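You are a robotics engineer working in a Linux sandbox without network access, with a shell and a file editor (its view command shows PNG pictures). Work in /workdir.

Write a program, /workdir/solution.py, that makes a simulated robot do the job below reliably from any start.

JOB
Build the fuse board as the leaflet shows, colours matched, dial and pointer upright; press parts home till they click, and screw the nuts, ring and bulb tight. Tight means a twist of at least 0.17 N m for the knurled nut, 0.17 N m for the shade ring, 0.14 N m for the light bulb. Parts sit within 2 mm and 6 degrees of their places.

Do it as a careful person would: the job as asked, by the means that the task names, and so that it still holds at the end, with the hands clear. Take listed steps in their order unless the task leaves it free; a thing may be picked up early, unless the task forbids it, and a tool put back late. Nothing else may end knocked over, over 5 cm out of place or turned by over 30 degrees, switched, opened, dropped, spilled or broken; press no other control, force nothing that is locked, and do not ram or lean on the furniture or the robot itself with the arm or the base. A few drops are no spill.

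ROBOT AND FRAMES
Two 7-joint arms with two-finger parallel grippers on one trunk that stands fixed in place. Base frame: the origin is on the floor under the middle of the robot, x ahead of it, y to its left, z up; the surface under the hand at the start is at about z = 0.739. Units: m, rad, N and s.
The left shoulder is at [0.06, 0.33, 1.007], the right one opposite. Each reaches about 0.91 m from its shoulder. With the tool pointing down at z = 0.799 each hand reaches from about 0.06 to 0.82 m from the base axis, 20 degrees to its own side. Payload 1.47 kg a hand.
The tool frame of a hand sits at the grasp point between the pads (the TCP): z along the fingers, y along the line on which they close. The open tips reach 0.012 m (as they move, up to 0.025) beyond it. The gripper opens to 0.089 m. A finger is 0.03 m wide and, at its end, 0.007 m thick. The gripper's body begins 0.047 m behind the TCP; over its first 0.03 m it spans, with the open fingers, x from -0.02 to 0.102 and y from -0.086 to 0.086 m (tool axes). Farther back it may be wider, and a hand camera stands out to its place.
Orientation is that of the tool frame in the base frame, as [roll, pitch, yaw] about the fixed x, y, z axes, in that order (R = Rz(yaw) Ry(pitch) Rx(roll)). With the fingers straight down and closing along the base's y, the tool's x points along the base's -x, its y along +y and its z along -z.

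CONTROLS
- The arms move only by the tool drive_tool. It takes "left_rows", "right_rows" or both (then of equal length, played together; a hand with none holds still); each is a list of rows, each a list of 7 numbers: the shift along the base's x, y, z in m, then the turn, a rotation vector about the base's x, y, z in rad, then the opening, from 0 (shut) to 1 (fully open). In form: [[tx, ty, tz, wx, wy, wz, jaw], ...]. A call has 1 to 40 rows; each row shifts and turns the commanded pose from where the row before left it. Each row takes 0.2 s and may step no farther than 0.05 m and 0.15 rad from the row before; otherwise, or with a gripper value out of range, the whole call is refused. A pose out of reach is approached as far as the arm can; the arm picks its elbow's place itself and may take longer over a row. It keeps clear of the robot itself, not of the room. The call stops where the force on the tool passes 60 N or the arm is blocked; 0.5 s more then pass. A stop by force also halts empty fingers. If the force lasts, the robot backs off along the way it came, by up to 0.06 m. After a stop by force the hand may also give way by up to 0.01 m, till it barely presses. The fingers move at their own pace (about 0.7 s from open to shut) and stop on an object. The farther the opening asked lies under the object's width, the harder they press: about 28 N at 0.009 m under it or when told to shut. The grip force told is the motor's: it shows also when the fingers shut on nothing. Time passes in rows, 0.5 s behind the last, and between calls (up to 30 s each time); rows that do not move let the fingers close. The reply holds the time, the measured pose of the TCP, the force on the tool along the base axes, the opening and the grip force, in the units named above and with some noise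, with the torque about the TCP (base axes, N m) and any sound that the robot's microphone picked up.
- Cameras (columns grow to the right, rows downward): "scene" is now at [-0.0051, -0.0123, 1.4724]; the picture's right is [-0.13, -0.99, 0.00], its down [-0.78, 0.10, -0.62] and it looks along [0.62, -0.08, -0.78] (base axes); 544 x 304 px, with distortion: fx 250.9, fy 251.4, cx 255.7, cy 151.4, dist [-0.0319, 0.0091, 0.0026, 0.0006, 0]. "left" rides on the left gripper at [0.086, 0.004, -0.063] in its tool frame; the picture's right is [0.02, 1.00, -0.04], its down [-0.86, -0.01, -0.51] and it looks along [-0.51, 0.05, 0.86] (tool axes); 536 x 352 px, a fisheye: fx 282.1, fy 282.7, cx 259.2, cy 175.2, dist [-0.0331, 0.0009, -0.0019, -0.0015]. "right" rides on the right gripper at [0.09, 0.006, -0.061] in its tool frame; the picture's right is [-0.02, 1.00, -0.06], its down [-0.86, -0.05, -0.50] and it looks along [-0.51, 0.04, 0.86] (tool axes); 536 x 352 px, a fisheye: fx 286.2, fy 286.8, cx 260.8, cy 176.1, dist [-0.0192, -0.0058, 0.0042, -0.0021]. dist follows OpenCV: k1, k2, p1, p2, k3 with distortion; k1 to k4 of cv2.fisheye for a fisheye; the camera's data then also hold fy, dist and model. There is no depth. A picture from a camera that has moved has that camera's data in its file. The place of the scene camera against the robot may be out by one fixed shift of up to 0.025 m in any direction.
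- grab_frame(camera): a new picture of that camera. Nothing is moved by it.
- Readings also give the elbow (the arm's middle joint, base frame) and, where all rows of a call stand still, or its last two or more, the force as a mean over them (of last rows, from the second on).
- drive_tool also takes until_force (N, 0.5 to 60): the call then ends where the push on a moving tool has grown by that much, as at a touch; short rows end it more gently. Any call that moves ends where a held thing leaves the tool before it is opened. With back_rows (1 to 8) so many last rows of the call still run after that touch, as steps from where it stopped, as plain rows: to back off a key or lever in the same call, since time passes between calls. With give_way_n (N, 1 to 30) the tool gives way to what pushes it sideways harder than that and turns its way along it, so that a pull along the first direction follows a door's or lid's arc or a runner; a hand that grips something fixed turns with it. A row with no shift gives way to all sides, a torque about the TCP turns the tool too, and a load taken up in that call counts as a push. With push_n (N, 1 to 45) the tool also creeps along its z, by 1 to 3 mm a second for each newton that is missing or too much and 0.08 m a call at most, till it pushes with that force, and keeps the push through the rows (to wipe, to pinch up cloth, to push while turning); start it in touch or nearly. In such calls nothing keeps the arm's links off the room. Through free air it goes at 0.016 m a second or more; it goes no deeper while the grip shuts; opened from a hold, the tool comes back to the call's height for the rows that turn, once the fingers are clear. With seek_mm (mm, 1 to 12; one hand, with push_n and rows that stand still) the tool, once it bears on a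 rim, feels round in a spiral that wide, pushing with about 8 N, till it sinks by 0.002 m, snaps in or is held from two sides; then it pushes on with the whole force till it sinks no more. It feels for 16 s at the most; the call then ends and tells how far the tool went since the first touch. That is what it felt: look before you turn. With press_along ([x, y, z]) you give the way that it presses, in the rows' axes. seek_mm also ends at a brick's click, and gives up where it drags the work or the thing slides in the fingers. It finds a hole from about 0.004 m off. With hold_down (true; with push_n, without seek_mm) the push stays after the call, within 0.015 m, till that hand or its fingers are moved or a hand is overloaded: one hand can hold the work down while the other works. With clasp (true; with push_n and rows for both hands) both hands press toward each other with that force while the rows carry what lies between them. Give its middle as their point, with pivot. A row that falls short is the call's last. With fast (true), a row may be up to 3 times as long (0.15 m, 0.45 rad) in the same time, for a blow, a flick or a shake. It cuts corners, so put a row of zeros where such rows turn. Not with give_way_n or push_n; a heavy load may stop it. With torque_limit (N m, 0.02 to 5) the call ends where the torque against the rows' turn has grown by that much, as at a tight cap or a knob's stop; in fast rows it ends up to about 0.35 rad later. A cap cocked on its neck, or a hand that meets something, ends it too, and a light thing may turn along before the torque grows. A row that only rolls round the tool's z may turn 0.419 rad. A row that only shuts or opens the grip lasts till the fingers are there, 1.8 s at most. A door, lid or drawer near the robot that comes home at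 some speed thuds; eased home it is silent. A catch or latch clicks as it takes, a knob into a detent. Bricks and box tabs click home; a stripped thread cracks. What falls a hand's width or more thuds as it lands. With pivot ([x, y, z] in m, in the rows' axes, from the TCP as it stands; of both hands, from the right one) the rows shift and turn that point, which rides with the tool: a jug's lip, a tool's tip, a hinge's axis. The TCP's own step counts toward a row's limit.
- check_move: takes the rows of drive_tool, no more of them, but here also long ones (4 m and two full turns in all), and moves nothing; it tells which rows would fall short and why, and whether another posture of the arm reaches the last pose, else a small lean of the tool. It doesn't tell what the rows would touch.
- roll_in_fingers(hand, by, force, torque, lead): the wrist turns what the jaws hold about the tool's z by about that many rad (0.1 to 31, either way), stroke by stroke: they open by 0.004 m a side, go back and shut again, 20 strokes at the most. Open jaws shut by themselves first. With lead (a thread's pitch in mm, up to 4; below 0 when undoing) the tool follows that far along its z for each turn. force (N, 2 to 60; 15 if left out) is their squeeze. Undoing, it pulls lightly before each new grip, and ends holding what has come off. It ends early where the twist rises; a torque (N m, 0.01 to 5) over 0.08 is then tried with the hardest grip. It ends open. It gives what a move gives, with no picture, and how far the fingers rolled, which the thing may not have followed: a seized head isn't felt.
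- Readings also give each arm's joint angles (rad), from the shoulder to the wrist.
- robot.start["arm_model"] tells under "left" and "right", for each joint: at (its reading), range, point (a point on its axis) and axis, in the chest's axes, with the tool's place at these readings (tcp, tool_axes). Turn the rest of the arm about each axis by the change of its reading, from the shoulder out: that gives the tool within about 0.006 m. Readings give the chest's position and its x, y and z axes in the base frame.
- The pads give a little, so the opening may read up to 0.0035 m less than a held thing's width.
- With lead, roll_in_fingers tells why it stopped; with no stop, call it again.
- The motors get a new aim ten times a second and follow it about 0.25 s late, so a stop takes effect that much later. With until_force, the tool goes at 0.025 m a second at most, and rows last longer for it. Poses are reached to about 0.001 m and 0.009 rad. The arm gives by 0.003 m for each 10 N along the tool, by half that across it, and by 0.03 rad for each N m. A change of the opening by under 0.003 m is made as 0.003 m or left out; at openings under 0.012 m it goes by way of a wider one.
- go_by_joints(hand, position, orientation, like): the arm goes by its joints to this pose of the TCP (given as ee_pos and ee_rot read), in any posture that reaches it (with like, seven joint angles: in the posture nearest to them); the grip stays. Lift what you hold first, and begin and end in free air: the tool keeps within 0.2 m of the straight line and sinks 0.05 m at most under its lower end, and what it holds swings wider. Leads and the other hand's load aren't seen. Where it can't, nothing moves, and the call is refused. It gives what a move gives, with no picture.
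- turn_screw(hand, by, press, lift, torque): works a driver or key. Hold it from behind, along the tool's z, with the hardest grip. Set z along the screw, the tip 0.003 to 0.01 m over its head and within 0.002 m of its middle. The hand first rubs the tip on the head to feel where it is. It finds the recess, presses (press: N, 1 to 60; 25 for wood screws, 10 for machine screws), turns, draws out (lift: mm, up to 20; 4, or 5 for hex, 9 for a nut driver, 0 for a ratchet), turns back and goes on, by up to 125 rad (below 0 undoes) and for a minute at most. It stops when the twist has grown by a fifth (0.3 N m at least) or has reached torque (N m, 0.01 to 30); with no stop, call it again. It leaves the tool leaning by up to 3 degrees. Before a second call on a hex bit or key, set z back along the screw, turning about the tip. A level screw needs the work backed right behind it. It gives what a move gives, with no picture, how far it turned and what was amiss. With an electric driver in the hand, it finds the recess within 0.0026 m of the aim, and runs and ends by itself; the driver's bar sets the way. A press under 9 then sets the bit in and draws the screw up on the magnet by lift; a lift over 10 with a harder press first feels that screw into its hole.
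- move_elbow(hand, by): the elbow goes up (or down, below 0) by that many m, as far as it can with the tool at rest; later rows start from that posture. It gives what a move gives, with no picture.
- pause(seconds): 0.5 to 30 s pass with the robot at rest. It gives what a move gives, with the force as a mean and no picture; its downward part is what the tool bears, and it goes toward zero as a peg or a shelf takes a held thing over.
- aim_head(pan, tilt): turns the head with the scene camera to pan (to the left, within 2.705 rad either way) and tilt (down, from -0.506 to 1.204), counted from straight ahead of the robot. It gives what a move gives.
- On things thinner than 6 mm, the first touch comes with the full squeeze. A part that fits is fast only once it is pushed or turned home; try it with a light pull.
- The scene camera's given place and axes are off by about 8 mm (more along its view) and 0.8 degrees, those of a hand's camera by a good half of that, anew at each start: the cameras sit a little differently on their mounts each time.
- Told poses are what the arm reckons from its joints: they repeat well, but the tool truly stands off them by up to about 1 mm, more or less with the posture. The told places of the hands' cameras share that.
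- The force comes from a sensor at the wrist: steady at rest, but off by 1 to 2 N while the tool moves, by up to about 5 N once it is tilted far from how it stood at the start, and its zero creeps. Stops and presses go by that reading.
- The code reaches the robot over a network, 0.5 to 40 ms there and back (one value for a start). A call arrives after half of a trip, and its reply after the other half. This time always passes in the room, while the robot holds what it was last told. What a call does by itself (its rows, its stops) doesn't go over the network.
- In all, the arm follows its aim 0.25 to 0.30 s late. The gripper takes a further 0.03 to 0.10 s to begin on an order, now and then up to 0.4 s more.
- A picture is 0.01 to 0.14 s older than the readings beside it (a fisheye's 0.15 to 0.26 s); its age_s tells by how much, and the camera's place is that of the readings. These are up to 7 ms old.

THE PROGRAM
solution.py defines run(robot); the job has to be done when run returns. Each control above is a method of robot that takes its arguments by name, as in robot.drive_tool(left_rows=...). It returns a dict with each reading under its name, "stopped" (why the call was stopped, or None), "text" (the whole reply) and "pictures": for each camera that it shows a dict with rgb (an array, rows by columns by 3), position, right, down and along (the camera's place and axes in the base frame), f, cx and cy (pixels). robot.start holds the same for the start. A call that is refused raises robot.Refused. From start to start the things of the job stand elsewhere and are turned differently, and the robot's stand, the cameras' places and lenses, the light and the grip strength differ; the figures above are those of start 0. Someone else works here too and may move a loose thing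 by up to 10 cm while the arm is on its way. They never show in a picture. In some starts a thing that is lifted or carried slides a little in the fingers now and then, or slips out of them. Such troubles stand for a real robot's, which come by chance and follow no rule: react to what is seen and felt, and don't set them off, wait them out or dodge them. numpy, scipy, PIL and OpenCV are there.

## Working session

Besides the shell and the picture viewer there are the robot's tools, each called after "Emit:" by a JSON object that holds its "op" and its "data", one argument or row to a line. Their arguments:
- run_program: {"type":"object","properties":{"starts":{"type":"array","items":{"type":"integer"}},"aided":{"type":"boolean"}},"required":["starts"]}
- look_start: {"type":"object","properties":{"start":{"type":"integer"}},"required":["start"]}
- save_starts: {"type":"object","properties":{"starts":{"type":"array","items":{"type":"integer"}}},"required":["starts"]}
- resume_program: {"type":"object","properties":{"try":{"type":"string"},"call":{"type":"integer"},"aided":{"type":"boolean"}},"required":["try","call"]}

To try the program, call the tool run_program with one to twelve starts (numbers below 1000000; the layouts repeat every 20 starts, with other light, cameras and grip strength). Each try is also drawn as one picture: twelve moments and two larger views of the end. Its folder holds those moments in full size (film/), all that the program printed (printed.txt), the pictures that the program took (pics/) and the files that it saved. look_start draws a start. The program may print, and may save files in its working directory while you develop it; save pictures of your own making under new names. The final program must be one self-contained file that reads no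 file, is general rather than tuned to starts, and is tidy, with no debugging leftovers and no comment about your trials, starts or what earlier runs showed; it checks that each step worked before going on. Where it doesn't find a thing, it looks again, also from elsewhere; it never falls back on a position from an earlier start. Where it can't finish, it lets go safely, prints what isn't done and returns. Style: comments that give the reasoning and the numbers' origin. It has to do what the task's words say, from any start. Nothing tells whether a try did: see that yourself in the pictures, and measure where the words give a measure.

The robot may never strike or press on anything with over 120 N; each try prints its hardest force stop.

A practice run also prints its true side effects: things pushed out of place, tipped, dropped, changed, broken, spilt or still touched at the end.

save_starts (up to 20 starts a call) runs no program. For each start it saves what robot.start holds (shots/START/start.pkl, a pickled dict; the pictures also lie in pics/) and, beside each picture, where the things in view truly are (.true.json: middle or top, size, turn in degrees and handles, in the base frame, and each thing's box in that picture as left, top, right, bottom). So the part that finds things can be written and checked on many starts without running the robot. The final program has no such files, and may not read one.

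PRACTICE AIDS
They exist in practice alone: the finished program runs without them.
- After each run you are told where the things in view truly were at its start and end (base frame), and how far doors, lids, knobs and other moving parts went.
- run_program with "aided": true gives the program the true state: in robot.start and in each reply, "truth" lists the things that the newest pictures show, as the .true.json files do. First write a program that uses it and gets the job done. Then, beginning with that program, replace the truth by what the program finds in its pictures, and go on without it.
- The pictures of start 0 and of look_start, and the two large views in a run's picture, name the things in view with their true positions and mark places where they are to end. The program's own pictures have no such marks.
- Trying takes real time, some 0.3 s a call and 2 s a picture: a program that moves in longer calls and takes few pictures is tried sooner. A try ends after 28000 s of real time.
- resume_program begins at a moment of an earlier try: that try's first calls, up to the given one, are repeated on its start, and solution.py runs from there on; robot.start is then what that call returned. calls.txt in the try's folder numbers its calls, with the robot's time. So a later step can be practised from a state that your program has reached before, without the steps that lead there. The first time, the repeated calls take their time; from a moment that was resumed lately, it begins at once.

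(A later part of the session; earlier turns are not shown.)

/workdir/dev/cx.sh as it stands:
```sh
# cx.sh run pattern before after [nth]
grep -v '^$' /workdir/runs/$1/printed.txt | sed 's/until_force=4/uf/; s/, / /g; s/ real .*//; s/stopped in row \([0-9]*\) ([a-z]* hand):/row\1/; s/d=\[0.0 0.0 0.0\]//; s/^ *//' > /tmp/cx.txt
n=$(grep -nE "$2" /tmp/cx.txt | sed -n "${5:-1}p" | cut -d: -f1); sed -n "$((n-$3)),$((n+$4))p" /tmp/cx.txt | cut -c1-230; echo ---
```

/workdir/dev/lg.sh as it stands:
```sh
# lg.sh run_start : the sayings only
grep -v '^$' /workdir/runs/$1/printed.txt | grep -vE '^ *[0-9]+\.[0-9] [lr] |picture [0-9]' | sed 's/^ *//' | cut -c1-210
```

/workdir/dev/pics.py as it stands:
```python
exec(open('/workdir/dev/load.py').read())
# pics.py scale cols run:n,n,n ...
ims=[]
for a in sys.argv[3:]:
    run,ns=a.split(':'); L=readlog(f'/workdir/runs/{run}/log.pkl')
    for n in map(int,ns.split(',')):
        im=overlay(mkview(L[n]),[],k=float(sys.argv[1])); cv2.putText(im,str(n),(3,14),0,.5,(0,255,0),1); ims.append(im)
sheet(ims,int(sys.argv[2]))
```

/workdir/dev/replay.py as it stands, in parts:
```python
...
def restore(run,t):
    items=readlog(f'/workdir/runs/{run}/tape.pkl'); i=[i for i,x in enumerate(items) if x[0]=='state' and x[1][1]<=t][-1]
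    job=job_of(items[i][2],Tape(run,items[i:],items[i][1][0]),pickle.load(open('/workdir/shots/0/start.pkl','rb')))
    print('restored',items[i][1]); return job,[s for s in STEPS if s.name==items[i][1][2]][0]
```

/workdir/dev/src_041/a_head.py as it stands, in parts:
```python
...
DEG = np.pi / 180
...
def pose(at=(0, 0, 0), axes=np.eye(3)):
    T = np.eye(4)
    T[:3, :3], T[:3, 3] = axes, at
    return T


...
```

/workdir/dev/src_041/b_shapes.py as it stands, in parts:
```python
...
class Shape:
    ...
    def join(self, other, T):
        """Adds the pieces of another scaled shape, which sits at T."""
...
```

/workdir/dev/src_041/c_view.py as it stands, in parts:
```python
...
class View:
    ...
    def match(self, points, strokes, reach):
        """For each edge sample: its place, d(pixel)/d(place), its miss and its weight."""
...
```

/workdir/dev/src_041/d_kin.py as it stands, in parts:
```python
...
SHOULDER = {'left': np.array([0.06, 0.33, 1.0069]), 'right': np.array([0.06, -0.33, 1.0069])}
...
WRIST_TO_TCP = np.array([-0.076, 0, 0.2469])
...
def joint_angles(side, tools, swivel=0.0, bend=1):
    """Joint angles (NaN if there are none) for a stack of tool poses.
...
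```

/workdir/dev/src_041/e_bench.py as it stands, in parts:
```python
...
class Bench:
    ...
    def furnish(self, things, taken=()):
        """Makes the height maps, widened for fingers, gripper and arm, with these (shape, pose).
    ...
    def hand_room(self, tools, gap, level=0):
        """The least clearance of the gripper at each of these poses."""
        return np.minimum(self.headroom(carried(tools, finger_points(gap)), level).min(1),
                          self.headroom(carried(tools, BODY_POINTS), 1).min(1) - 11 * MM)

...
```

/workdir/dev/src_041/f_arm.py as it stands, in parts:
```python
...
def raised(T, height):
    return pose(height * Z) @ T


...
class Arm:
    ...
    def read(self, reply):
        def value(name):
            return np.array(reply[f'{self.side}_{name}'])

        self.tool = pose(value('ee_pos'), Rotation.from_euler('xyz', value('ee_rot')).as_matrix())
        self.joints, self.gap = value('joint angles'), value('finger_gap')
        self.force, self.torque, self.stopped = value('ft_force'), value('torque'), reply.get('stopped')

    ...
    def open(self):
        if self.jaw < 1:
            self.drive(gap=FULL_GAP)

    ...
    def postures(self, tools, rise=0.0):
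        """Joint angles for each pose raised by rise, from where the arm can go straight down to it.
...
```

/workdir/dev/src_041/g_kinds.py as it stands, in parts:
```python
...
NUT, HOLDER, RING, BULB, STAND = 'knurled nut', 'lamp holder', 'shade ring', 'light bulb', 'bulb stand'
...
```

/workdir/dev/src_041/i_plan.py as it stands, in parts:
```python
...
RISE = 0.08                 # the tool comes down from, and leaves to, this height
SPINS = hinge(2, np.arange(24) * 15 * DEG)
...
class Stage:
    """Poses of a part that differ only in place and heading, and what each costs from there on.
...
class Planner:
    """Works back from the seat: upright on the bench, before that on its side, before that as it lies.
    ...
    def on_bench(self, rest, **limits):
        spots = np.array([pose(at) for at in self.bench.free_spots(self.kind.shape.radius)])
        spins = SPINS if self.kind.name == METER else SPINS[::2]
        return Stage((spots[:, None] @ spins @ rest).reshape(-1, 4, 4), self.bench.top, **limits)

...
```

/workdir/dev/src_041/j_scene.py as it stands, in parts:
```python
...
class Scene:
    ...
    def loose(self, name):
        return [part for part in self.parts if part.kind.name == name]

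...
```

```bash
cd /workdir && cat > dev/bias.py <<'EOF'
import glob,re,sys,numpy as np,collections
rows=[]
for d in sorted(sum((glob.glob(f'/workdir/runs/{r}_start*') for r in sys.argv[1:]),[])):
    side=None; last=None
    for l in open(d+'/printed.txt'):
        m=re.match(r'\s*\d+\.\d ([lr]) ',l)
        if m: side=m[1]
        m=re.match(r'\s*PRESS (.*) lean (\d+) touch (\S+) end (\S+) (\S+)',l)
        if m: last=(d[-11:],side,m[1],int(m[2]),float(m[4]))
        if 'fastened' in l and last: rows.append(last); last=None
A=sorted({r[:2] for r in rows}); K=list(dict.fromkeys(r[2] for r in rows))
M=np.zeros((len(rows)+1,len(A)+len(K))); y=np.r_[[r[4] for r in rows],0]
for i,r in enumerate(rows): M[i,A.index(r[:2])]=1; M[i,len(A)+K.index(r[2])]=1
M[-1,:len(A)]=1
x=np.linalg.lstsq(M,y,rcond=None)[0]; res=(y-M@x)[:-1]
for j,k in enumerate(K):
    e=np.array([res[i] for i,r in enumerate(rows) if r[2]==k]); print('%-14s offset %.2f  resid sd %.2f min %.1f max %.1f n %d'%(k,x[len(A)+j],e.std(),e.min(),e.max(),len(e)))
cnt=collections.Counter(r[:2] for r in rows if r[2] in K[:6])
print(' '.join('%s%s:%.1f(%d)'%(a[0][-2:],a[1],x[i],cnt[a]) for i,a in enumerate(A)))
EOF
python3 dev/bias.py 040 041
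```

```text
cable bush     offset 0.02  resid sd 0.17 min -0.5 max 0.4 n 40
pilot lamp     offset 0.32  resid sd 0.16 min -0.3 max 0.6 n 60
selector knob  offset 1.00  resid sd 0.18 min -0.3 max 0.5 n 20
voltmeter      offset 0.79  resid sd 0.16 min -0.4 max 0.3 n 20
fuse base      offset 0.26  resid sd 0.13 min -0.3 max 0.4 n 60
fuse carrier   offset 1.08  resid sd 0.28 min -0.7 max 0.8 n 60
neutral block  offset 0.26  resid sd 0.13 min -0.3 max 0.2 n 20
brass link     offset 0.55  resid sd 0.14 min -0.3 max 0.2 n 20
knurled nut    offset 1.03  resid sd 0.15 min -0.3 max 0.3 n 38
lamp holder    offset 0.44  resid sd 0.21 min -0.4 max 0.5 n 19
shade ring     offset -0.15  resid sd 0.84 min -2.4 max 0.7 n 19
light bulb     offset 0.33  resid sd 0.27 min -0.4 max 0.4 n 18
20l:-0.3(2) 20r:0.5(11) 25l:-0.1(1) 25r:0.3(12) 29l:-0.4(7) 29r:-0.4(6) 34l:-0.7(6) 34r:1.3(7) 35l:-0.8(4) 35r:-0.3(9) 36l:0.8(3) 36r:-0.8(10) 37l:-0.5(1) 37r:0.8(12) 38l:0.2(5) 38r:-0.1(8) 39l:0.1(11) 39r:0.2(2) 53l:0.4(5) 53r:-0.6(8) 61l:0.2(7) 61r:0.3(6) 62l:-0.5(7) 62r:-0.4(6) 63l:0.1(3) 63r:0.2(10) 64l:-0.3(4) 64r:2.2(9) 66l:-0.5(10) 66r:0.1(3) 67l:0.3(5) 67r:0.3(8) 68l:-0.9(13) 68r:0.2(0) 70l:0.0(7) 70r:-0.1(6) 71l:-0.0(11) 71r:0.0(2) 72l:-0.3(7) 72r:-0.3(6)
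```

```bash
cd /workdir && awk '/===== light bulb/{f=1} f' runs/041_start61/printed.txt | grep -vE "^$|@ call|go_by|d=\[0.0, 0.0, 0.0\]" | head -48 | cut -c1-170; grep -E "found (light bulb|bulb stand)| board \[" runs/041_start61/printed.txt | cut -c1-80
```

```text
    ===== light bulb
    picture 103 real 1969 cpu 48
    confirm light bulb 0.77 [0.96 0.63 1.  ] rivals [('0.71', 78), ('0.41', 0)] moved [-0.4 -0.2] 
    picture 104 real 1972 cpu 49
    confirm light bulb 0.77 [0.96 0.61 1.  ] rivals [('0.76', 78), ('0.36', 0)] moved [ 0.3 -0.1] 
    picture 105 real 1975 cpu 49
1754.8 r drive d=[0.2, -0.0, 0.4] [883.4, -320.8, 858.4] F [1.6, 1.8, 0.6] g0.0 
1755.6 r drive d=[0.3, -0.0, 0.4] [884.5, -320.9, 859.6] F [1.7, 1.6, 0.7] g0.0 
1756.3 r drive d=[-0.8, 0.1, -0.8] [883.6, -320.9, 858.5] F [1.9, 1.3, 0.7] g0.0 
    SWEEP [9.6593 2.5882 0.    ] lean 30
1758.9 r drive until_force=4 d=[0.1, 0.1, -49.7] [883.2, -321.0, 808.4] F [1.9, 1.8, 0.9] g0.0 
1762.5 r drive until_force=4 d=[0.5, 0.2, -29.6] [883.7, -321.0, 778.6] F [1.8, 1.6, 0.8] g0.0 
1764.5 r drive until_force=4 d=[9.7, 2.6, 0.0] [892.0, -318.3, 778.6] F [1.6, 1.6, 0.4] g0.0 
1765.5 r drive d=[-3.9, -1.0, 0.0] [888.9, -319.5, 778.1] F [1.7, 1.5, 0.7] g0.0 
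1768.2 r drive d=[0.0, 0.0, 80.0] [889.3, -319.3, 858.4] F [1.9, 1.5, 0.5] g0.0 
    picture 106 real 1990 cpu 49
    picture 107 real 1993 cpu 49
    found light bulb [ 0.9329 -0.3071  0.7363] 0.69 tilt 78
light bulb: it had to be pushed into the open; trying again
    ===== light bulb
    picture 108 real 1997 cpu 51
    confirm light bulb 0.70 [0.92 0.52 1.  ] rivals [('0.78', 78), ('0.39', 0)] moved [ 6.1 -0.1] 
    picture 109 real 2000 cpu 51
    confirm light bulb 0.76 [0.94 0.61 1.  ] rivals [('0.70', 78), ('0.55', 0)] moved [-0. -0.] 
    picture 110 real 2003 cpu 52
1790.7 r drive d=[-0.2, -0.0, -0.1] [879.7, -292.2, 858.7] F [1.8, 1.2, 0.4] g0.0 
    SWEEP [ 9.6593 -2.5882  0.    ] lean 30
1793.3 r drive until_force=4 d=[-0.2, 0.1, -49.9] [878.7, -292.0, 808.1] F [1.9, 1.2, 0.4] g0.0 
1796.9 r drive until_force=4 d=[0.8, -0.1, -29.3] [881.0, -292.1, 778.2] F [1.9, 1.1, 0.5] g0.0 
1798.9 r drive until_force=4 d=[9.7, -2.6, 0.0] [890.1, -294.5, 778.9] F [1.8, 1.3, 0.7] g0.0 
1799.9 r drive d=[-3.9, 1.0, 0.0] [886.3, -294.0, 779.0] F [1.9, 1.5, 0.6] g0.0 
1801.4 r drive d=[0.0, 0.0, 80.0] [886.2, -293.9, 858.6] F [2.0, 1.5, 0.4] g0.0 
    picture 111 real 2013 cpu 52
    picture 112 real 2015 cpu 52
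    found light bulb [ 0.9472 -0.3085  0.7363] 0.73 tilt 78
light bulb: it had to be pushed into the open; trying again
1809.3 r drive d=[0.0, 0.0, 3.8] [873.3, -294.9, 897.0] F [1.9, 1.0, 0.4] g88.7 
    ===== light bulb
    picture 113 real 2020 cpu 54
    confirm light bulb 0.74 [0.94 0.58 1.  ] rivals [('0.69', 78), ('0.60', 0)] moved [ 2.  -0.2] 
    picture 114 real 2023 cpu 54
    confirm light bulb 0.75 [0.94 0.6  1.  ] rivals [('0.75', 78), ('0.59', 0)] moved [-0.3  0.1] 
    picture 115 real 2026 cpu 55
light bulb: its seat is out of reach; trying again
1821.0 r drive d=[0.0, 0.0, 27.5] [876.5, -336.7, 896.8] F [2.0, 1.5, 0.4] g88.7 
    ===== light bulb
    picture 116 real 2030 cpu 56
    confirm light bulb 0.75 [0.95 0.6  1.  ] rivals [('0.69', 78), ('0.39', 0)] moved [ 1.4 -0.2] 
    board [0.624  0.0295 0.7363] 1.0074104201243568 [np.float64(0.76), np.float6
    found light bulb [ 0.9348 -0.3068  0.7363] 0.81 tilt 78
    found bulb stand [ 0.7588 -0.3485  0.7363] 0.43 tilt 0
    found light bulb [ 0.9329 -0.3071  0.7363] 0.69 tilt 78
    found light bulb [ 0.9472 -0.3085  0.7363] 0.73 tilt 78
    found light bulb [ 0.948  -0.3084  0.7363] 0.79 tilt 78
    found bulb stand [ 0.7577 -0.3479  0.7363] 0.43 tilt 0
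    found light bulb [ 0.9475 -0.3084  0.7363] 0.78 tilt 78
    found bulb stand [ 0.7591 -0.3483  0.7363] 0.47 tilt 0
    found light bulb [ 0.947  -0.3088  0.7363] 0.70 tilt 78
    found bulb stand [ 0.7574 -0.3514  0.7363] 0.46 tilt 0
```

```bash
cd /workdir && python3 dev/pics.py 1 2 041_start61:103,104 && cat > /tmp/t2.py <<'EOF'
exec(open('/workdir/dev/replay.py').read())
job,step=restore('041_start61',1745); sc=job.scene
p=sc.loose(BULB)[0]; print(p.pose, p.spot)
EOF
python3 /tmp/t2.py; python3 - <<'EOF'
import glob,re,numpy as np
out=[]
for f in sorted(glob.glob('/workdir/runs/0[34]*_start*/printed.txt')):
    for l in open(f):
        if '=====' in l: break
        m=re.match(r'\s*found (.*) \[\s*(\S+)\s+(\S+)\s+(\S+)\s*\] (\S+)',l)
        if m:
            x,y=float(m[2]),float(m[3]); d=min(np.hypot(x-.06,y-.33),np.hypot(x-.06,y+.33))
            out.append((round(d,3),m[1],f.split('start')[1].split('/')[0],x,y))
seen=set(); n=0
print(len({o[2] for o in out}),'starts')
for o in sorted(out,reverse=True):
    if o[1:3] not in seen and o[1]!='bulb stand':
        seen.add(o[1:3]); print(*o); n+=1
        if n>22: break
EOF
```

```text
restored (1157, 1741.1, 'light bulb')
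[[ 0.0051 -0.9997  0.0238  0.934 ]
 [ 0.2078  0.0244  0.9779 -0.3428]
 [-0.9781  0.      0.2079  0.7483]
 [ 0.      0.      0.      1.    ]] [ 0.9348 -0.3068  0.7363]
34 starts
0.876 light bulb 21 0.9353 -0.306
0.875 light bulb 61 0.9348 -0.3068
0.863 cable bush 27 0.9233 -0.3192
0.862 cable bush 67 0.9218 -0.3183
0.856 lamp holder 26 0.9071 -0.2038
0.855 lamp holder 66 0.9059 -0.2049
0.848 knurled nut 22 0.8732 0.57
0.848 fuse base 39 0.9077 0.3649
0.846 voltmeter 45 0.9029 0.2542
0.846 voltmeter 25 0.9024 0.2527
0.841 selector knob 39 0.9011 -0.3332
0.839 pilot lamp 20 0.8311 0.0001
0.839 knurled nut 20 0.8898 -0.4516
0.839 cable bush 20 0.8723 -0.5386
0.838 pilot lamp 40 0.8298 -0.0001
0.838 knurled nut 40 0.8888 -0.4511
0.837 knurled nut 31 0.8974 0.3407
0.837 cable bush 40 0.8712 -0.538
0.835 knurled nut 71 0.8949 0.3406
0.834 fuse base 38 0.8933 0.2883
0.826 pilot lamp 66 0.8279 -0.0252
0.826 pilot lamp 26 0.828 -0.0248
0.825 fuse carrier 68 0.8267 -0.0261
```

View /workdir/v/a.png

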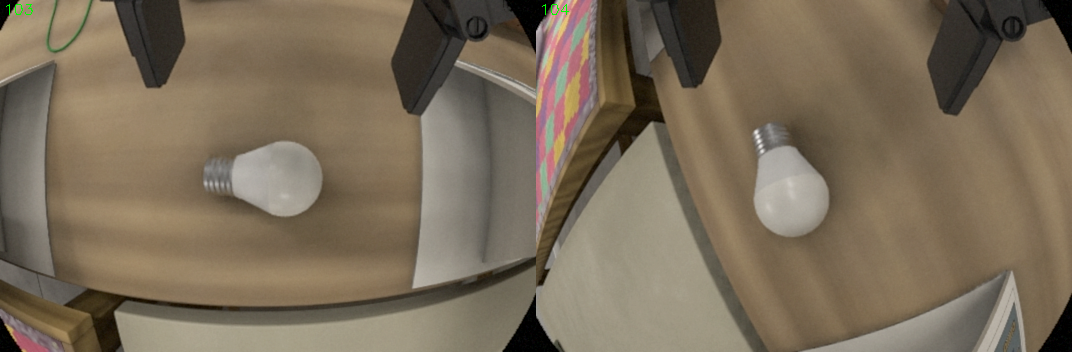

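```bash
cd /workdir && for d in runs/0*_start21 runs/0*_start1; do awk '/===== light bulb/{f=1} f' $d/printed.txt | grep -E "plan|trying|fastened" | head -4 | sed "s|^|$d|" | cut -c1-120; done; cat > /tmp/t2.py <<'EOF'
exec(open('/workdir/dev/replay.py').read())
job,step=restore('041_start61',1745); sc=job.scene; b=sc.bench
p=sc.loose(BULB)[0]; sc.furnish(p); P=Planner(sc.arms,b,p.kind); arm=sc.arms[1]
end=P.on_bench(p.kind.rests[1],fall=0.007)
poses = pose(p.spot) @ SPINS @ pose(-p.spot) @ p.pose
start=Stage(poses,p.ground)
for pinch in p.kind.pinches:
    grips,costs,falls=P.grips(pinch,start,end); print('pinch',pinch.width,len(pinch.tools),len(grips))
    for k in (0,1,2,3,21,22,23):
        tools=poses[k]@grips; lean=np.arccos(-tools[:,2,2])/DEG
        flange = tools[:, :3, 3] - WRIST_TO_TCP[2] * tools[:, :3, 2]; d=np.linalg.norm(flange-SHOULDER['right'],axis=1)
        for i in np.argsort(d)[:4]:
          if d[i]<.76:
            T=tools[i:i+1]
            print(k,'lean %.0f flange %.3f room %.1f'%(lean[i],d[i],b.hand_room(T,min(.089,pinch.width+.012))[0]*1000),[int(np.isfinite(joint_angles('right',raised(T,h),0,bend)[0,0])) for bend in (1,-1) for h in (0,RISE)],arm.postures(T)[0].round(2),arm.postures(T,RISE)[0,0])
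EOF
python3 /tmp/t2.py
```

```text
restored (1157, 1741.1, 'light bulb')
pinch 0.04523272786358362 13474 28
3 lean 56 flange 0.747 room -15.8 [0, 0, 0, 0] [nan nan nan nan nan nan nan] nan
3 lean 48 flange 0.754 room 3.9 [0, 0, 0, 0] [nan nan nan nan nan nan nan] nan
21 lean 57 flange 0.742 room 7.9 [0, 0, 0, 0] [nan nan nan nan nan nan nan] nan
21 lean 50 flange 0.751 room 8.6 [0, 0, 0, 0] [nan nan nan nan nan nan nan] nan
pinch 0.07364170171109048 15552 28
0 lean 61 flange 0.665 room 2.0 [0, 0, 0, 0] [nan nan nan nan nan nan nan] nan
0 lean 53 flange 0.680 room 2.3 [0, 0, 0, 0] [nan nan nan nan nan nan nan] nan
0 lean 46 flange 0.697 room 2.4 [0, 1, 0, 0] [nan nan nan nan nan nan nan] nan
0 lean 39 flange 0.719 room 1.9 [0, 0, 0, 0] [nan nan nan nan nan nan nan] nan
1 lean 61 flange 0.680 room 2.0 [0, 0, 0, 0] [nan nan nan nan nan nan nan] nan
1 lean 53 flange 0.696 room 2.3 [0, 0, 0, 0] [nan nan nan nan nan nan nan] nan
1 lean 46 flange 0.714 room 2.4 [0, 0, 0, 0] [nan nan nan nan nan nan nan] nan
1 lean 39 flange 0.737 room 1.9 [0, 0, 0, 0] [nan nan nan nan nan nan nan] nan
2 lean 61 flange 0.713 room 2.0 [0, 0, 0, 0] [nan nan nan nan nan nan nan] nan
2 lean 53 flange 0.728 room 2.3 [0, 0, 0, 0] [nan nan nan nan nan nan nan] nan
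2 lean 46 flange 0.744 room 2.4 [0, 0, 0, 0] [nan nan nan nan nan nan nan] nan
3 lean 61 flange 0.759 room 2.0 [0, 0, 0, 0] [nan nan nan nan nan nan nan] nan
21 lean 61 flange 0.731 room 2.0 [0, 0, 0, 0] [nan nan nan nan nan nan nan] nan
21 lean 53 flange 0.732 room 2.3 [0, 0, 0, 0] [nan nan nan nan nan nan nan] nan
21 lean 46 flange 0.736 room 2.4 [0, 0, 0, 0] [nan nan nan nan nan nan nan] nan
21 lean 39 flange 0.745 room 1.9 [0, 0, 0, 0] [nan nan nan nan nan nan nan] nan
22 lean 61 flange 0.692 room 2.0 [0, 0, 0, 0] [nan nan nan nan nan nan nan] nan
22 lean 53 flange 0.699 room 2.3 [0, 0, 0, 0] [nan nan nan nan nan nan nan] nan
22 lean 46 flange 0.709 room 2.4 [0, 0, 0, 0] [nan nan nan nan nan nan nan] nan
22 lean 39 flange 0.723 room 1.9 [0, 0, 0, 0] [nan nan nan nan nan nan nan] nan
23 lean 61 flange 0.669 room 2.0 [0, 0, 0, 0] [nan nan nan nan nan nan nan] nan
23 lean 53 flange 0.681 room 2.3 [0, 0, 0, 0] [nan nan nan nan nan nan nan] nan
23 lean 46 flange 0.695 room 2.4 [0, 1, 0, 0] [nan nan nan nan nan nan nan] nan
23 lean 39 flange 0.715 room 1.9 [0, 0, 0, 0] [nan nan nan nan nan nan nan] nan
```

```bash
cd /workdir && python3 - <<'EOF'
import glob,re,collections
C=collections.defaultdict(list)
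for f in sorted(glob.glob('/workdir/runs/0[34]*_start*/printed.txt')):
    for l in open(f):
        m=re.match(r'\s*PRESS (.*) lean (\d+) touch (\S+) end (\S+) (-?\d+)$',l)
        if m and m[1] in 'cable bush pilot lamp selector knob voltmeter fuse base fuse carrier lamp holder': C[m[1],int(m[2])].append((int(m[5])>=0,f.split('/')[3]))
for k,v in sorted(C.items()): print(k,sum(a for a,_ in v),'/',len(v),sorted({b for a,b in v if not a}))
EOF
sh dev/cx.sh 041_start67 "PRESS fuse base lean 8" 26 0 1 | cut -c1-130;  sh dev/cx.sh 041_start67 "PRESS fuse base lean 0" 14 0 2 | cut -c1-130
```

```text
('cable bush', 0) 60 / 60 []
('fuse base', 0) 89 / 89 []
('fuse base', 8) 0 / 32 ['041_start67']
('fuse base', 16) 1 / 1 []
('fuse carrier', 0) 90 / 90 []
('lamp holder', 0) 23 / 23 []
('lamp holder', 8) 6 / 7 ['041_start72']
('lamp holder', 16) 2 / 6 ['040_start39', '041_start66']
('pilot lamp', 0) 67 / 67 []
('pilot lamp', 8) 19 / 19 []
('pilot lamp', 16) 4 / 4 []
('selector knob', 0) 25 / 25 []
('selector knob', 8) 3 / 3 []
('selector knob', 16) 2 / 2 []
('voltmeter', 0) 27 / 27 []
('voltmeter', 8) 2 / 2 []
('voltmeter', 16) 1 / 1 []
661.4 r drive d=[-0.7 1.4 -57.7] [611.4 38.3 835.1] F [0.5 -0.1 -0.1] g84.3 
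662.2 r drive d=[-0.2 -0.4 -0.6] [611.3 37.4 834.1] F [0.5 -0.1 -0.7] g84.3 
662.9 r drive d=[-0.1 0.5 0.4] [610.5 38.2 835.1] F [0.5 -0.1 -0.7] g84.3 
663.9 r drive uf d=[0.7 -0.3 -8.6] [611.6 38.0 825.7] F [0.4 0.0 -0.4] g84.3 
666.3 r drive uf d=[-0.4 -0.1 -13.9] [611.2 38.1 813.7] F [1.5 0.3 1.3] g84.3 row7 FORCE
insert left 1.9 of 10.8
667.5 r drive  [611.2 38.1 813.8] F [1.0 -0.1 1.0] g84.3 
668.4 r drive  [611.2 38.1 813.7] F [0.4 0.1 0.8] g88.7 
669.8 r drive d=[0.0 0.0 65.9] [610.7 38.0 880.2] F [0.3 0.0 0.9] g88.7 
670.5 r drive  [610.8 37.9 879.8] F [0.4 0.0 0.6] g88.7 
picture 54
board moved [ 0.  -0.1] -0.01 agree 0.79
seated 
671.7 r drive d=[0.0 -3.6 14.6] [610.2 34.1 894.9] F [0.6 -0.1 0.9] g0.0 
672.5 r drive d=[0.6 0.2 -0.5] [611.8 34.1 894.0] F [0.5 0.1 0.9] g0.0 
673.2 r drive d=[-1.0 0.2 0.4] [610.6 34.4 894.6] F [0.6 0.0 0.8] g0.0 
675.8 r drive uf d=[0.2 -0.1 -45.0] [610.0 34.8 848.8] F [0.4 0.1 1.1] g0.0 
677.4 r drive uf d=[0.8 -0.5 -9.1] [611.4 34.3 845.3] F [0.3 -0.1 1.5] g0.0 row5 FORCE
678.4 r drive d=[-2.3 -1.5 -6.0] [610.9 32.9 844.5] F [0.5 -1.3 7.0] g0.0 
679.3 r drive d=[-2.2 -2.1 -6.0] [610.6 32.4 844.2] F [2.6 0.9 12.6] g0.0 
680.2 r drive d=[-1.1 -1.0 -6.0] [610.5 32.4 844.2] F [0.6 -0.1 19.9] g0.0 
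681.2 r drive d=[-2.1 -1.5 -6.0] [610.3 32.3 844.3] F [1.4 0.1 26.2] g0.0 
682.1 r drive d=[-1.7 -1.4 -6.0] [610.1 32.2 844.3] F [2.0 1.3 32.0] g0.0 
683.4 r drive d=[-4.6 -3.1 -16.6] [610.5 32.1 845.4] F [-0.8 0.2 4.6] g0.0 row1 the arm was blocked
684.1 r drive d=[0.2 0.5 1.7] [610.3 32.6 845.6] F [0.1 0.6 1.9] g0.0 
685.4 r drive uf d=[0.5 1.7 -5.9] [610.9 32.4 845.4] F [0.5 0.5 1.5] g0.0 row4 FORCE
PRESS fuse base lean 8 touch 1.6 end 1.7 -1
---
board moved [-0.3 -0.2] -0.0 agree 0.78
seated 
1215.7 r drive d=[0.5 0.7 13.4] [605.1 -22.2 893.0] F [-0.1 0.0 1.1] g0.0 
1216.4 r drive d=[-0.4 0.1 -0.3] [605.0 -22.5 892.5] F [0.1 0.1 0.8] g0.0 
1217.1 r drive d=[-0.3 0.4 0.2] [603.8 -21.2 892.3] F [0.1 0.1 0.8] g0.0 
1219.5 r drive uf d=[0.9 -0.9 -44.8] [605.1 -22.3 848.1] F [0.0 0.2 0.9] g0.0 
1220.9 r drive uf d=[-0.4 0.2 -10.2] [605.2 -22.1 843.5] F [0.0 0.1 1.7] g0.0 row5 FORCE
1221.9 r drive d=[-2.4 -1.3 -6.0] [604.8 -22.4 843.4] F [0.8 0.4 7.9] g0.0 
1222.8 r drive d=[-2.0 -1.2 -6.0] [604.5 -22.8 843.0] F [1.1 1.1 14.3] g0.0 
1223.8 r drive d=[-1.8 -0.8 -6.0] [604.6 -22.4 842.3] F [2.6 2.3 19.7] g0.0  heard: snap
1224.7 r drive d=[4.9 3.1 9.9] [605.0 -22.3 842.2] F [-2.3 -0.8 10.7] g0.0 
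1225.5 r drive d=[1.0 0.7 5.0] [605.1 -22.2 842.2] F [-1.4 -0.7 4.4] g0.0 
1226.2 r drive d=[0.0 0.0 1.5] [605.1 -22.2 842.2] F [-0.5 -0.2 3.3] g0.0 
1227.5 r drive uf d=[-0.4 0.1 -4.3] [605.0 -22.3 842.2] F [0.0 0.1 1.8] g0.0 row3 FORCE
PRESS fuse base lean 0 touch 1.6 end 0.3 0
---
```

```bash
cd /workdir && for r in 040_start39 041_start66 041_start72; do echo $r; grep "PRESS lamp holder" runs/$r/printed.txt; done; sh dev/cx.sh 041_start66 "PRESS lamp holder" 12 0 1 | cut -c1-130; sh dev/cx.sh 041_start66 "PRESS lamp holder" 12 0 3 | cut -c1-130; cat dev/presses.py | head -30; python3 dev/presses.py 041 | cut -c1-250
```

```text
040_start39
    PRESS lamp holder lean 16 touch 2.2 end 1.6 -1
    PRESS lamp holder lean 16 touch 1.8 end 0.8 0
041_start66
    PRESS lamp holder lean 16 touch 2.0 end 2.2 -1
    PRESS lamp holder lean 16 touch 1.9 end 2.2 -1
    PRESS lamp holder lean 16 touch 2.0 end 2.2 -1
    PRESS lamp holder lean 16 touch 2.0 end 0.9 0
041_start72
    PRESS lamp holder lean 8 touch 1.4 end 1.6 -1
    PRESS lamp holder lean 8 touch 1.6 end 0.6 0
1595.5 r drive d=[-0.3 -0.3 -0.4] [744.9 -34.6 893.0] F [-0.6 -0.5 -1.0] g0.0 
1596.2 r drive d=[-0.2 -0.4 1.0] [744.4 -35.6 894.9] F [-0.8 -0.7 -0.9] g0.0 
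1598.6 r drive uf d=[0.3 0.6 -42.8] [743.7 -34.2 851.1] F [-0.5 -0.5 -0.9] g0.0 
1600.2 r drive uf d=[1.0 -0.8 -9.6] [745.2 -35.3 847.5] F [-0.8 -0.5 -0.6] g0.0 row5 FORCE
1601.2 r drive d=[-2.5 -1.1 -6.0] [743.9 -35.6 847.1] F [0.5 -0.2 4.7] g0.0 
1602.1 r drive d=[-1.8 -0.9 -6.0] [743.2 -36.8 846.6] F [-0.3 -0.8 10.0] g0.0 
1603.1 r drive d=[-2.2 -1.2 -6.0] [743.0 -36.9 846.6] F [1.1 -0.2 14.6] g0.0 
1604.1 r drive d=[-1.5 -0.9 -6.0] [742.8 -37.0 846.6] F [1.8 0.6 19.7] g0.0 
1605.0 r drive d=[-1.2 -0.5 -6.0] [742.8 -36.9 846.5] F [0.4 -0.1 25.6] g0.0 
1606.5 r drive d=[-1.9 -0.9 -6.0] [743.3 -36.1 847.6] F [-1.3 0.3 2.1] g0.0 row2 the arm was blocked
1607.3 r drive d=[0.4 0.6 1.5] [743.3 -36.2 847.6] F [-0.8 -0.4 1.1] g0.0 
1608.5 r drive uf d=[1.4 1.2 -6.1] [744.2 -36.2 847.7] F [-0.2 0.0 0.6] g0.0 row4 FORCE
PRESS lamp holder lean 16 touch 2.0 end 2.2 -1
---
1632.5 r drive d=[0.2 0.4 -0.0] [744.2 -35.4 894.1] F [-0.7 -0.2 -0.8] g0.0 
1633.3 r drive d=[0.5 0.2 -0.1] [745.8 -35.1 894.2] F [-0.5 -0.2 -1.0] g0.0 
1635.7 r drive uf d=[-1.1 -0.1 -42.5] [744.6 -35.3 852.4] F [-0.3 -0.2 -0.9] g0.0 
1637.4 r drive uf d=[0.1 0.1 -10.9] [744.9 -34.6 847.5] F [-0.2 -0.1 -0.3] g0.0 row6 FORCE
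1638.4 r drive d=[-2.5 -1.1 -6.0] [743.5 -35.5 846.8] F [0.7 -0.1 4.3] g0.0 
1639.4 r drive d=[-2.0 -1.1 -6.0] [742.8 -36.0 846.7] F [2.0 0.5 8.9] g0.0 
1640.3 r drive d=[-1.4 -0.8 -6.0] [743.0 -36.0 846.5] F [1.3 -0.1 14.5] g0.0 
1641.3 r drive d=[-1.7 -1.1 -6.0] [742.8 -36.0 846.5] F [2.4 0.5 19.4] g0.0 
1642.3 r drive d=[-1.2 -0.8 -6.0] [742.8 -36.1 846.4] F [0.9 0.4 25.1] g0.0 
1643.7 r drive d=[-1.9 -0.8 -6.0] [743.8 -35.2 847.7] F [-0.5 -0.1 2.1] g0.0 row2 the arm was blocked
1644.5 r drive d=[0.4 0.2 1.3] [743.7 -35.4 847.8] F [-0.2 -0.2 1.2] g0.0 
1645.9 r drive uf d=[1.0 0.2 -6.3] [744.0 -35.1 847.7] F [-0.1 0.0 0.8] g0.0 row4 FORCE
PRESS lamp holder lean 16 touch 2.0 end 2.2 -1
---
import sys,glob,re,collections
R=collections.defaultdict(list)
for d in sorted(sum([glob.glob('/workdir/runs/%s_start*'%r) for r in sys.argv[1:]],[])):
    L=[l.strip() for l in open(d+'/printed.txt') if l.strip()]; F=[];G=[];S=[]
    for l in L:
        if l.startswith('seated'): F=[];G=[];S=[]
        m=re.search(r'F \[(.*?)\] g([\d.]+)',l)
        if m:
            f=[float(x) for x in m.group(1).split(',')]
            if 'until_force' in l or G: F.append(f[2]); G.append(float(m.group(2))); S.append((f[0]**2+f[1]**2)**.5)
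        m=re.match(r'PRESS (.*) lean (\d+) touch (\S+) end (\S+) (\S+)',l)
        if m: R[m.group(1)].append('%s:%s%s>%s %.0fN%s%s%s'%(d.split('start')[1],'L%s '%m.group(2) if m.group(2)!='0' else '',m.group(3),m.group(4),max(F),' g+%.0f'%(max(G)-G[0]) if max(G)-G[0]>1 else '',' s%.0f'%max(S) if max(S)>7 else '',' !'+m.group(5) if m.group(5)!='0' else ''))
for k,v in R.items(): print(k,'|','; '.join(v))
cable bush | 61:1.5>0.4 13N; 61:1.4>0.3 21N; 62:0.7>-0.5 12N; 62:0.7>-0.4 20N; 63:1.2>0.2 12N; 63:1.4>0.2 14N; 64:3.1>1.9 13N; 64:2.9>1.8 7N; 66:1.6>0.5 31N; 66:1.3>0.3 33N; 67:1.4>0.3 13N; 67:1.4>0.2 22N; 68:0.4>-0.7 34N; 68:0.7>-0.9 34N; 70:1.2>-0.
pilot lamp | 61:1.6>0.5 11N; 61:L8 2.0>0.5 10N; 61:1.6>0.4 12N; 62:0.9>-0.3 32N; 62:0.9>-0.3 24N; 62:L8 1.0>-0.1 21N; 63:1.6>0.6 27N; 63:L8 1.9>0.6 27N; 63:1.5>0.5 23N; 64:4.0>3.0 32N; 64:4.1>2.9 30N; 64:1.1>-0.0 31N; 66:0.9>-0.3 13N; 66:L8 1.0>-0.1 
selector knob | 61:2.3>1.4 32N; 62:1.7>0.5 32N; 63:L16 2.8>1.3 27N; 64:4.3>3.3 18N; 66:L8 2.6>1.6 27N; 67:2.7>1.1 14N; 68:1.2>0.1 38N; 70:1.7>0.6 11N; 71:1.9>0.7 36N; 72:1.9>0.6 33N
voltmeter | 61:2.2>1.1 36N; 62:1.4>0.3 13N; 63:1.9>0.5 6N; 64:1.6>0.5 34N; 66:1.5>0.3 33N; 67:2.3>1.0 25N; 68:1.0>0.0 38N; 70:2.0>0.7 13N; 71:1.7>0.6 10N; 72:1.6>0.2 23N
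fuse base | 61:1.8>0.4 22N; 61:1.4>0.6 22N; 61:1.4>0.5 19N; 62:1.1>-0.3 14N; 62:1.0>-0.3 18N; 62:0.9>-0.2 19N; 63:1.5>0.6 17N; 63:1.4>0.3 16N; 63:1.7>0.3 18N; 64:1.1>-0.1 17N; 64:3.7>2.5 20N; 64:1.0>-0.1 20N; 66:0.8>-0.1 20N; 66:1.0>-0.3 19N; 66:1.0>
fuse carrier | 61:10.4>1.4 14N; 61:10.5>1.2 17N; 61:10.9>1.0 15N; 62:10.2>0.7 21N; 62:10.5>0.5 18N s8; 62:10.0>0.6 21N; 63:11.3>1.1 25N; 63:11.5>1.0 26N; 63:11.5>1.3 22N; 64:13.0>3.3 21N; 64:12.6>3.4 22N; 64:13.1>3.6 16N; 66:9.7>0.7 16N; 66:9.8>0.4 2
neutral block | 61:0.7>0.7 0N; 62:-0.2>-0.2 0N; 63:0.2>0.2 0N; 64:2.2>2.2 -0N; 66:-0.1>-0.1 1N; 67:0.4>0.4 2N; 68:-0.5>-0.5 1N; 70:0.4>0.4 1N; 71:0.4>0.4 1N; 72:0.0>0.0 1N
brass link | 61:0.9>0.9 0N; 62:0.0>0.0 0N; 63:0.4>0.4 1N; 64:L8 0.4>0.4 2N; 66:0.8>0.8 -1N; 67:0.7>0.7 2N; 68:0.7>0.7 0N; 70:0.7>0.7 1N; 71:0.8>0.8 1N; 72:0.3>0.3 0N
knurled nut | 61:1.5>1.5 1N; 61:1.3>1.3 1N; 62:0.6>0.6 0N; 62:0.6>0.6 -0N; 63:1.2>1.2 1N; 63:1.2>1.2 -0N; 64:4.8>4.8 0N; 64:3.3>3.3 -0N; 64:3.2>3.2 -0N; 64:3.1>3.1 0N; 64:3.0>3.0 0N; 64:3.2>3.2 0N; 64:3.3>3.3 -0N; 64:3.1>3.1 -0N; 66:1.4>1.4 -0N; 66:1
lamp holder | 61:2.0>0.6 17N; 62:L8 1.5>0.2 27N; 63:1.9>0.7 31N; 66:L16 2.0>2.2 26N !-1; 66:L16 1.9>2.2 26N !-1; 66:L16 2.0>2.2 25N !-1; 66:L16 2.0>0.9 25N; 67:1.6>0.7 20N; 68:1.0>-0.4 19N; 70:1.5>0.2 29N; 71:L8 1.8>0.5 15N; 72:L8 1.4>1.6 28N !-1; 72
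shade ring | 61:6.2>6.2 1N; 61:0.5>0.5 1N; 61:0.5>0.5 1N; 62:L16 2.8>2.8 0N; 62:L16 0.9>0.9 0N; 62:L16 -1.5>-1.5 3N; 62:L16 -3.2>-3.2 0N; 62:-0.1>-0.1 -0N; 62:-0.1>-0.1 -0N; 63:4.8>4.8 1N; 63:0.6>0.6 1N; 66:L16 1.8>1.8 -0N; 66:L16 0.6>0.6 -0N; 66:L16
light bulb | 62:8.5>8.5 -0N; 62:0.4>0.4 0N; 62:-0.2>-0.2 -0N; 63:8.8>8.8 0N; 63:0.2>0.2 -0N; 66:L16 8.2>8.2 0N; 66:L16 1.0>1.0 1N; 66:L16 0.7>0.7 0N; 67:8.0>8.0 2N; 67:2.1>2.1 2N; 67:0.4>0.4 2N; 68:L24 8.8>8.8 -0N; 68:L24 0.7>0.7 -0N; 70:6.3>6.3 -0N;
```

```bash
cd /workdir && python3 - <<'EOF'
import pickle
def readlog(path):
    out = []
    with open(path, 'rb') as f:
        while True:
            try: out.append(pickle.load(f))
            except (EOFError, pickle.UnpicklingError): return out
for c,k,rep in readlog('/workdir/runs/041_start67/tape.pkl'):
    if c=='drive_tool' and isinstance(rep,dict) and 683<rep['clock']<684: print(rep['text'])
EOF
grep -h -B1 "arm was blocked" runs/0[34]*_start*/printed.txt | grep blocked | grep -v start67 | awk '{print}' | grep -c snap; grep "arm was blocked" runs/0[34]*_start*/printed.txt | grep -v start67 | cut -c1-200 | tail -22; grep -l push_n runs/*/solution.py | tr '\n' ' '
```

```text
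clock: 683.4
left_ee_pos: [0.3004, 0.4197, 1.08]
left_ee_rot: [3.138, 0.0, -0.002]
left_ft_force: [0.0, 0.5, -0.1]
left_torque: [-0.08, -0.02, 0.01]
left_finger_gap: 0.0
left_grasp_force: 18.1
left_joint angles: [-0.682, -0.78, 0.202, 2.344, 0.143, 1.569, -0.539]
left_elbow: [-0.065, 0.215, 1.252]
right_ee_pos: [0.6105, 0.0321, 0.8454]
right_ee_rot: [-3.093, 0.161, -1.681]
right_ft_force: [-0.8, 0.2, 4.6]
right_torque: [-0.07, 0.15, 0.01]
right_finger_gap: 0.0
right_grasp_force: 22.5
right_joint angles: [0.546, 0.665, 0.012, 1.496, 0.117, 0.846, 2.168]
right_elbow: [0.25, -0.214, 1.2052]
right joints allow a turn about the tool's z of: [1.047, -5.76]
chest position: [-0.0002, 0.0, 1.0069]
chest axes: [[1.0, 0.0, 0.0], [0.0, 1.0, 0.0], [0.0, 0.0, 1.0]]
head pan, tilt: [-0.044, 0.89]
stops so far: 1
stopped in row 1 (right hand): the arm was blocked; the commanded pose is now the measured one
48
runs/040_start38/printed.txt: 408.5 r drive d=[-4.5, -2.4, -16.1] [684.3, -5.9, 817.4] F [-1.6, 0.2, 3.6] g0.0 stopped in row 1 (right hand): the arm was blocked heard: snap
runs/040_start38/printed.txt: 458.6 r drive d=[-4.0, -3.5, -16.5] [563.2, 145.1, 822.0] F [-0.9, -0.7, 2.9] g0.0 stopped in row 1 (right hand): the arm was blocked heard: snap
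runs/040_start38/printed.txt: 542.5 l drive d=[-3.7, 0.8, -9.6] [652.8, 157.6, 813.8] F [-2.0, 0.0, 3.3] g0.0 stopped in row 1 (left hand): the arm was blocked heard: snap
runs/040_start38/printed.txt:1830.4 r drive d=[-5.6, -2.1, -18.7] [685.9, -68.4, 836.6] F [-2.5, -0.3, 3.9] g0.0 stopped in row 1 (right hand): the arm was blocked heard: snap
runs/040_start39/printed.txt: 219.0 r drive d=[-3.4, -2.8, -11.0] [568.0, 48.6, 809.8] F [-3.0, -1.1, 5.4] g0.0 stopped in row 1 (right hand): the arm was blocked heard: snap
runs/040_start39/printed.txt:1837.5 r drive d=[-1.6, -1.0, -6.0] [723.5, 16.6, 840.1] F [-1.4, -0.3, 4.8] g0.0 stopped in row 2 (right hand): the arm was blocked
runs/040_start39/printed.txt:1855.3 r drive d=[-5.5, -3.5, -23.1] [722.8, 16.3, 839.2] F [-3.8, -1.6, 5.8] g0.0 stopped in row 1 (right hand): the arm was blocked heard: snap
runs/041_start61/printed.txt: 498.2 r drive d=[-3.7, -3.7, -15.3] [561.8, 137.9, 824.3] F [-0.7, 0.2, 1.8] g0.0 stopped in row 1 (right hand): the arm was blocked heard: snap
runs/041_start61/printed.txt: 546.8 l drive d=[-4.2, 0.6, -10.4] [654.5, 156.3, 815.3] F [-0.8, -0.4, 3.2] g0.0 stopped in row 1 (left hand): the arm was blocked heard: snap
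runs/041_start62/printed.txt: 508.8 r drive d=[-3.8, -3.4, -15.0] [550.7, 154.9, 825.8] F [0.2, 0.9, 0.4] g0.0 stopped in row 1 (right hand): the arm was blocked heard: snap
runs/041_start62/printed.txt:1567.1 r drive d=[-1.5, -0.4, -6.0] [722.9, -37.9, 843.2] F [-2.9, -0.2, 2.3] g0.0 stopped in row 2 (right hand): the arm was blocked heard: snap
runs/041_start64/printed.txt: 257.6 r drive d=[-4.4, -2.2, -15.8] [681.3, -11.7, 836.3] F [-1.4, 0.7, 1.9] g0.0 stopped in row 1 (right hand): the arm was blocked heard: snap
runs/041_start64/printed.txt: 343.9 r drive d=[-5.4, -2.4, -17.9] [691.0, -65.9, 836.1] F [-2.2, -0.1, 2.7] g0.0 stopped in row 1 (right hand): the arm was blocked heard: snap
runs/041_start66/printed.txt: 105.1 r drive d=[-4.6, -3.5, -15.9] [583.6, 63.0, 816.6] F [-1.8, -1.3, 3.0] g0.0 stopped in row 1 (right hand): the arm was blocked heard: snap
runs/041_start66/printed.txt: 152.3 r drive d=[-4.4, -2.7, -13.9] [595.1, 11.9, 816.6] F [-2.5, -1.8, 3.9] g0.0 stopped in row 1 (right hand): the arm was blocked heard: snap
runs/041_start66/printed.txt: 461.9 r drive d=[-4.8, -4.7, -22.3] [609.7, 165.3, 831.0] F [-2.7, -2.8, 3.7] g0.0 stopped in row 1 (right hand): the arm was blocked heard: snap
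runs/041_start66/printed.txt:1606.5 r drive d=[-1.9, -0.9, -6.0] [743.3, -36.1, 847.6] F [-1.3, 0.3, 2.1] g0.0 stopped in row 2 (right hand): the arm was blocked
runs/041_start66/printed.txt:1626.0 r drive d=[-1.9, -0.6, -6.0] [743.7, -36.4, 847.5] F [-0.9, -0.2, 1.3] g0.0 stopped in row 2 (right hand): the arm was blocked
runs/041_start66/printed.txt:1643.7 r drive d=[-1.9, -0.8, -6.0] [743.8, -35.2, 847.7] F [-0.5, -0.1, 2.1] g0.0 stopped in row 2 (right hand): the arm was blocked
runs/041_start66/printed.txt:1663.1 r drive d=[-1.7, -0.6, -6.0] [743.6, -34.8, 846.4] F [-0.4, -0.8, 0.2] g0.0 stopped in row 2 (right hand): the arm was blocked heard: snap
runs/041_start72/printed.txt:1516.8 r drive d=[-1.5, -1.7, -6.0] [610.3, 159.1, 831.5] F [-0.6, -1.1, 2.4] g0.0 stopped in row 2 (right hand): the arm was blocked
runs/041_start72/printed.txt:1536.3 r drive d=[-3.3, -2.8, -15.4] [610.5, 159.5, 830.4] F [-2.8, -1.8, 3.0] g0.0 stopped in row 1 (right hand): the arm was blocked heard: snap
runs/007_start33/solution.py runs/007_start5/solution.py runs/010_start13/solution.py runs/010_start9/solution.py runs/011_start0/solution.py runs/011_start13/solution.py runs/011_start5/solution.py runs/011_start9/solution.py runs/017_start0/solution.py runs/017_start13/solution.py runs/017_start2/solution.py runs/017_start5/solution.py runs/017_start6/solution.py runs/017_start9/solution.py runs/018_start11/solution.py runs/018_start13/solution.py runs/018_start19/solution.py runs/018_start2/solution.py runs/018_start5/solution.py runs/018_start9/solution.py runs/028_start2/solution.py 
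```

```bash
cd /workdir && sh dev/cx.sh 041_start63 "fuse carrier: the fingers met" 9 0 1 | cut -c1-160;  sh dev/lg.sh 041_start63 | awk '/fuse carrier: the fingers met/{f=1} f' | grep -E "plan|trying|confirm|set down|found fuse carrier" | head -26 | cut -c1-140; sh dev/cx.sh 041_start62 "board found again" 12 0 1 | grep -E "picture|board" | cut -c1-160
```

```text
plan 7.22 right lean 30>30 w65.3 o71.3 False [0.3685 0.0992 0.7673] ('red' array([0. 0. 0.]))
698.6 r go_by [812.9 -601.8 848.5] F [-0.7 1.1 0.1] g88.7 
699.4 r drive  [812.3 -601.6 846.9] F [-0.2 1.5 -0.1] g88.7 
picture 58
confirm fuse carrier 0.45 [0.68 0.32 0.9 ] rivals [('0.49' 179) ('0.49' 76) ('0.48' 90)] moved [-0.4  0. ] 
plan 7.19 right lean 30>30 w65.3 o71.3 False [0.306  0.0766 0.7673] ('red' array([0. 0. 0.]))
700.9 r drive d=[-0.2 -0.2 0.4] [812.1 -602.1 847.4] F [-0.3 1.3 -0.2] g70.7 
704.2 r drive uf d=[0.0 0.3 -60.1] [811.8 -602.5 793.7] F [-0.3 1.2 -0.4] g70.7 row13 FORCE
705.5 r drive uf d=[0.3 0.7 -6.4] [812.1 -601.7 789.5] F [-0.5 1.1 0.0] g70.7 row2 FORCE
fuse carrier: the fingers met something; trying again
---
fuse carrier: the fingers met something; trying again
plan 7.19 right lean 30>30 w65.3 o71.3 False [0.306  0.0766 0.7673] ('red', array([0., 0., 0.]))
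confirm fuse carrier 0.48 [0.59 0.47 0.85] rivals [('0.55', 179), ('0.42', 90), ('0.39', 102)] moved [ 9.6 -1.7] 
plan 7.25 right lean 30>30 w65.3 o71.3 False [0.306  0.0766 0.7673] ('red', array([0., 0., 0.]))
fuse carrier: the fingers met something; trying again
plan 7.64 right lean 30>30 w65.3 o71.3 False [0.3034 0.0766 0.7673] ('red', array([0., 0., 0.]))
confirm fuse carrier 0.48 [0.59 0.47 0.85] rivals [('0.52', 179), ('0.44', 102), ('0.43', 76)] moved [ 11.2 -28.3] 
confirm fuse carrier 0.48 [0.96 0.48 0.49] rivals [('0.55', 102), ('0.51', 90), ('0.51', 76)] moved [ 0.8 -0.4] 
confirm fuse carrier 0.51 [0.99 0.5  0.52] rivals [('0.56', 90), ('0.56', 76), ('0.55', 179)] moved [ 0.  -0.4] 
plan 7.99 right lean 38>38 w65.3 o71.3 False [0.2953 0.0866 0.7663] ('red', array([0., 0., 0.]))
confirm fuse carrier 0.47 [0.67 0.44 0.78] rivals [('0.53', 0), ('0.52', 179), ('0.47', 76)] moved [-1.3 -2.3] 
plan 7.95 right lean 38>38 w65.3 o71.3 False [0.3095 0.0781 0.7663] ('red', array([0., 0., 0.]))
fuse carrier: the fingers met something; trying again
plan 8.44 right lean 38>38 w65.3 o71.3 False [0.2955 0.0869 0.7663] ('red', array([0., 0., 0.]))
confirm fuse carrier 0.53 [0.85 0.37 0.85] rivals [('0.53', 179), ('0.51', 90), ('0.46', 0)] moved [ 1.3 -0.1] 
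plan 7.76 right lean 38>38 w65.3 o77.3 False [0.2954 0.0868 0.7663] ('red', array([0., 0., 0.]))
fuse carrier: the fingers met something; trying again
found fuse carrier [0.2595 0.289  0.7342] 0.83 tilt 90
found fuse carrier [0.708  0.4695 0.7342] 0.79 tilt 90
found fuse carrier [0.5485 0.3807 0.7342] 0.76 tilt 90
plan 3.42 left lean -38>53 w65.3 o77.3 False [0.3516 0.0972 0.7622] ('red', array([ 1. ,  0.3, -0.5]))
confirm fuse carrier 0.69 [0.82 0.7  0.86] rivals [('0.56', 90), ('0.55', 76), ('0.54', 102)] moved [ 1.2 -0.5] 
plan 3.31 left lean -38>53 w65.3 o77.3 False [0.3516 0.0972 0.7622] ('red', array([ 1. ,  0.2, -0.5]))
set down at -0.1
found fuse carrier [0.2598 0.2894 0.7342] 0.79 tilt 90
found fuse carrier [0.3658 0.1056 0.7342] 0.77 tilt 0
picture 115
picture 116
picture 117
picture 118
board found again [0.6286 0.0573] [0.77 0.73 0.72 0.74 0.59 0.66 0.64 0.73 0.   0.68 0.73 0.79 0.68 0.52]
```

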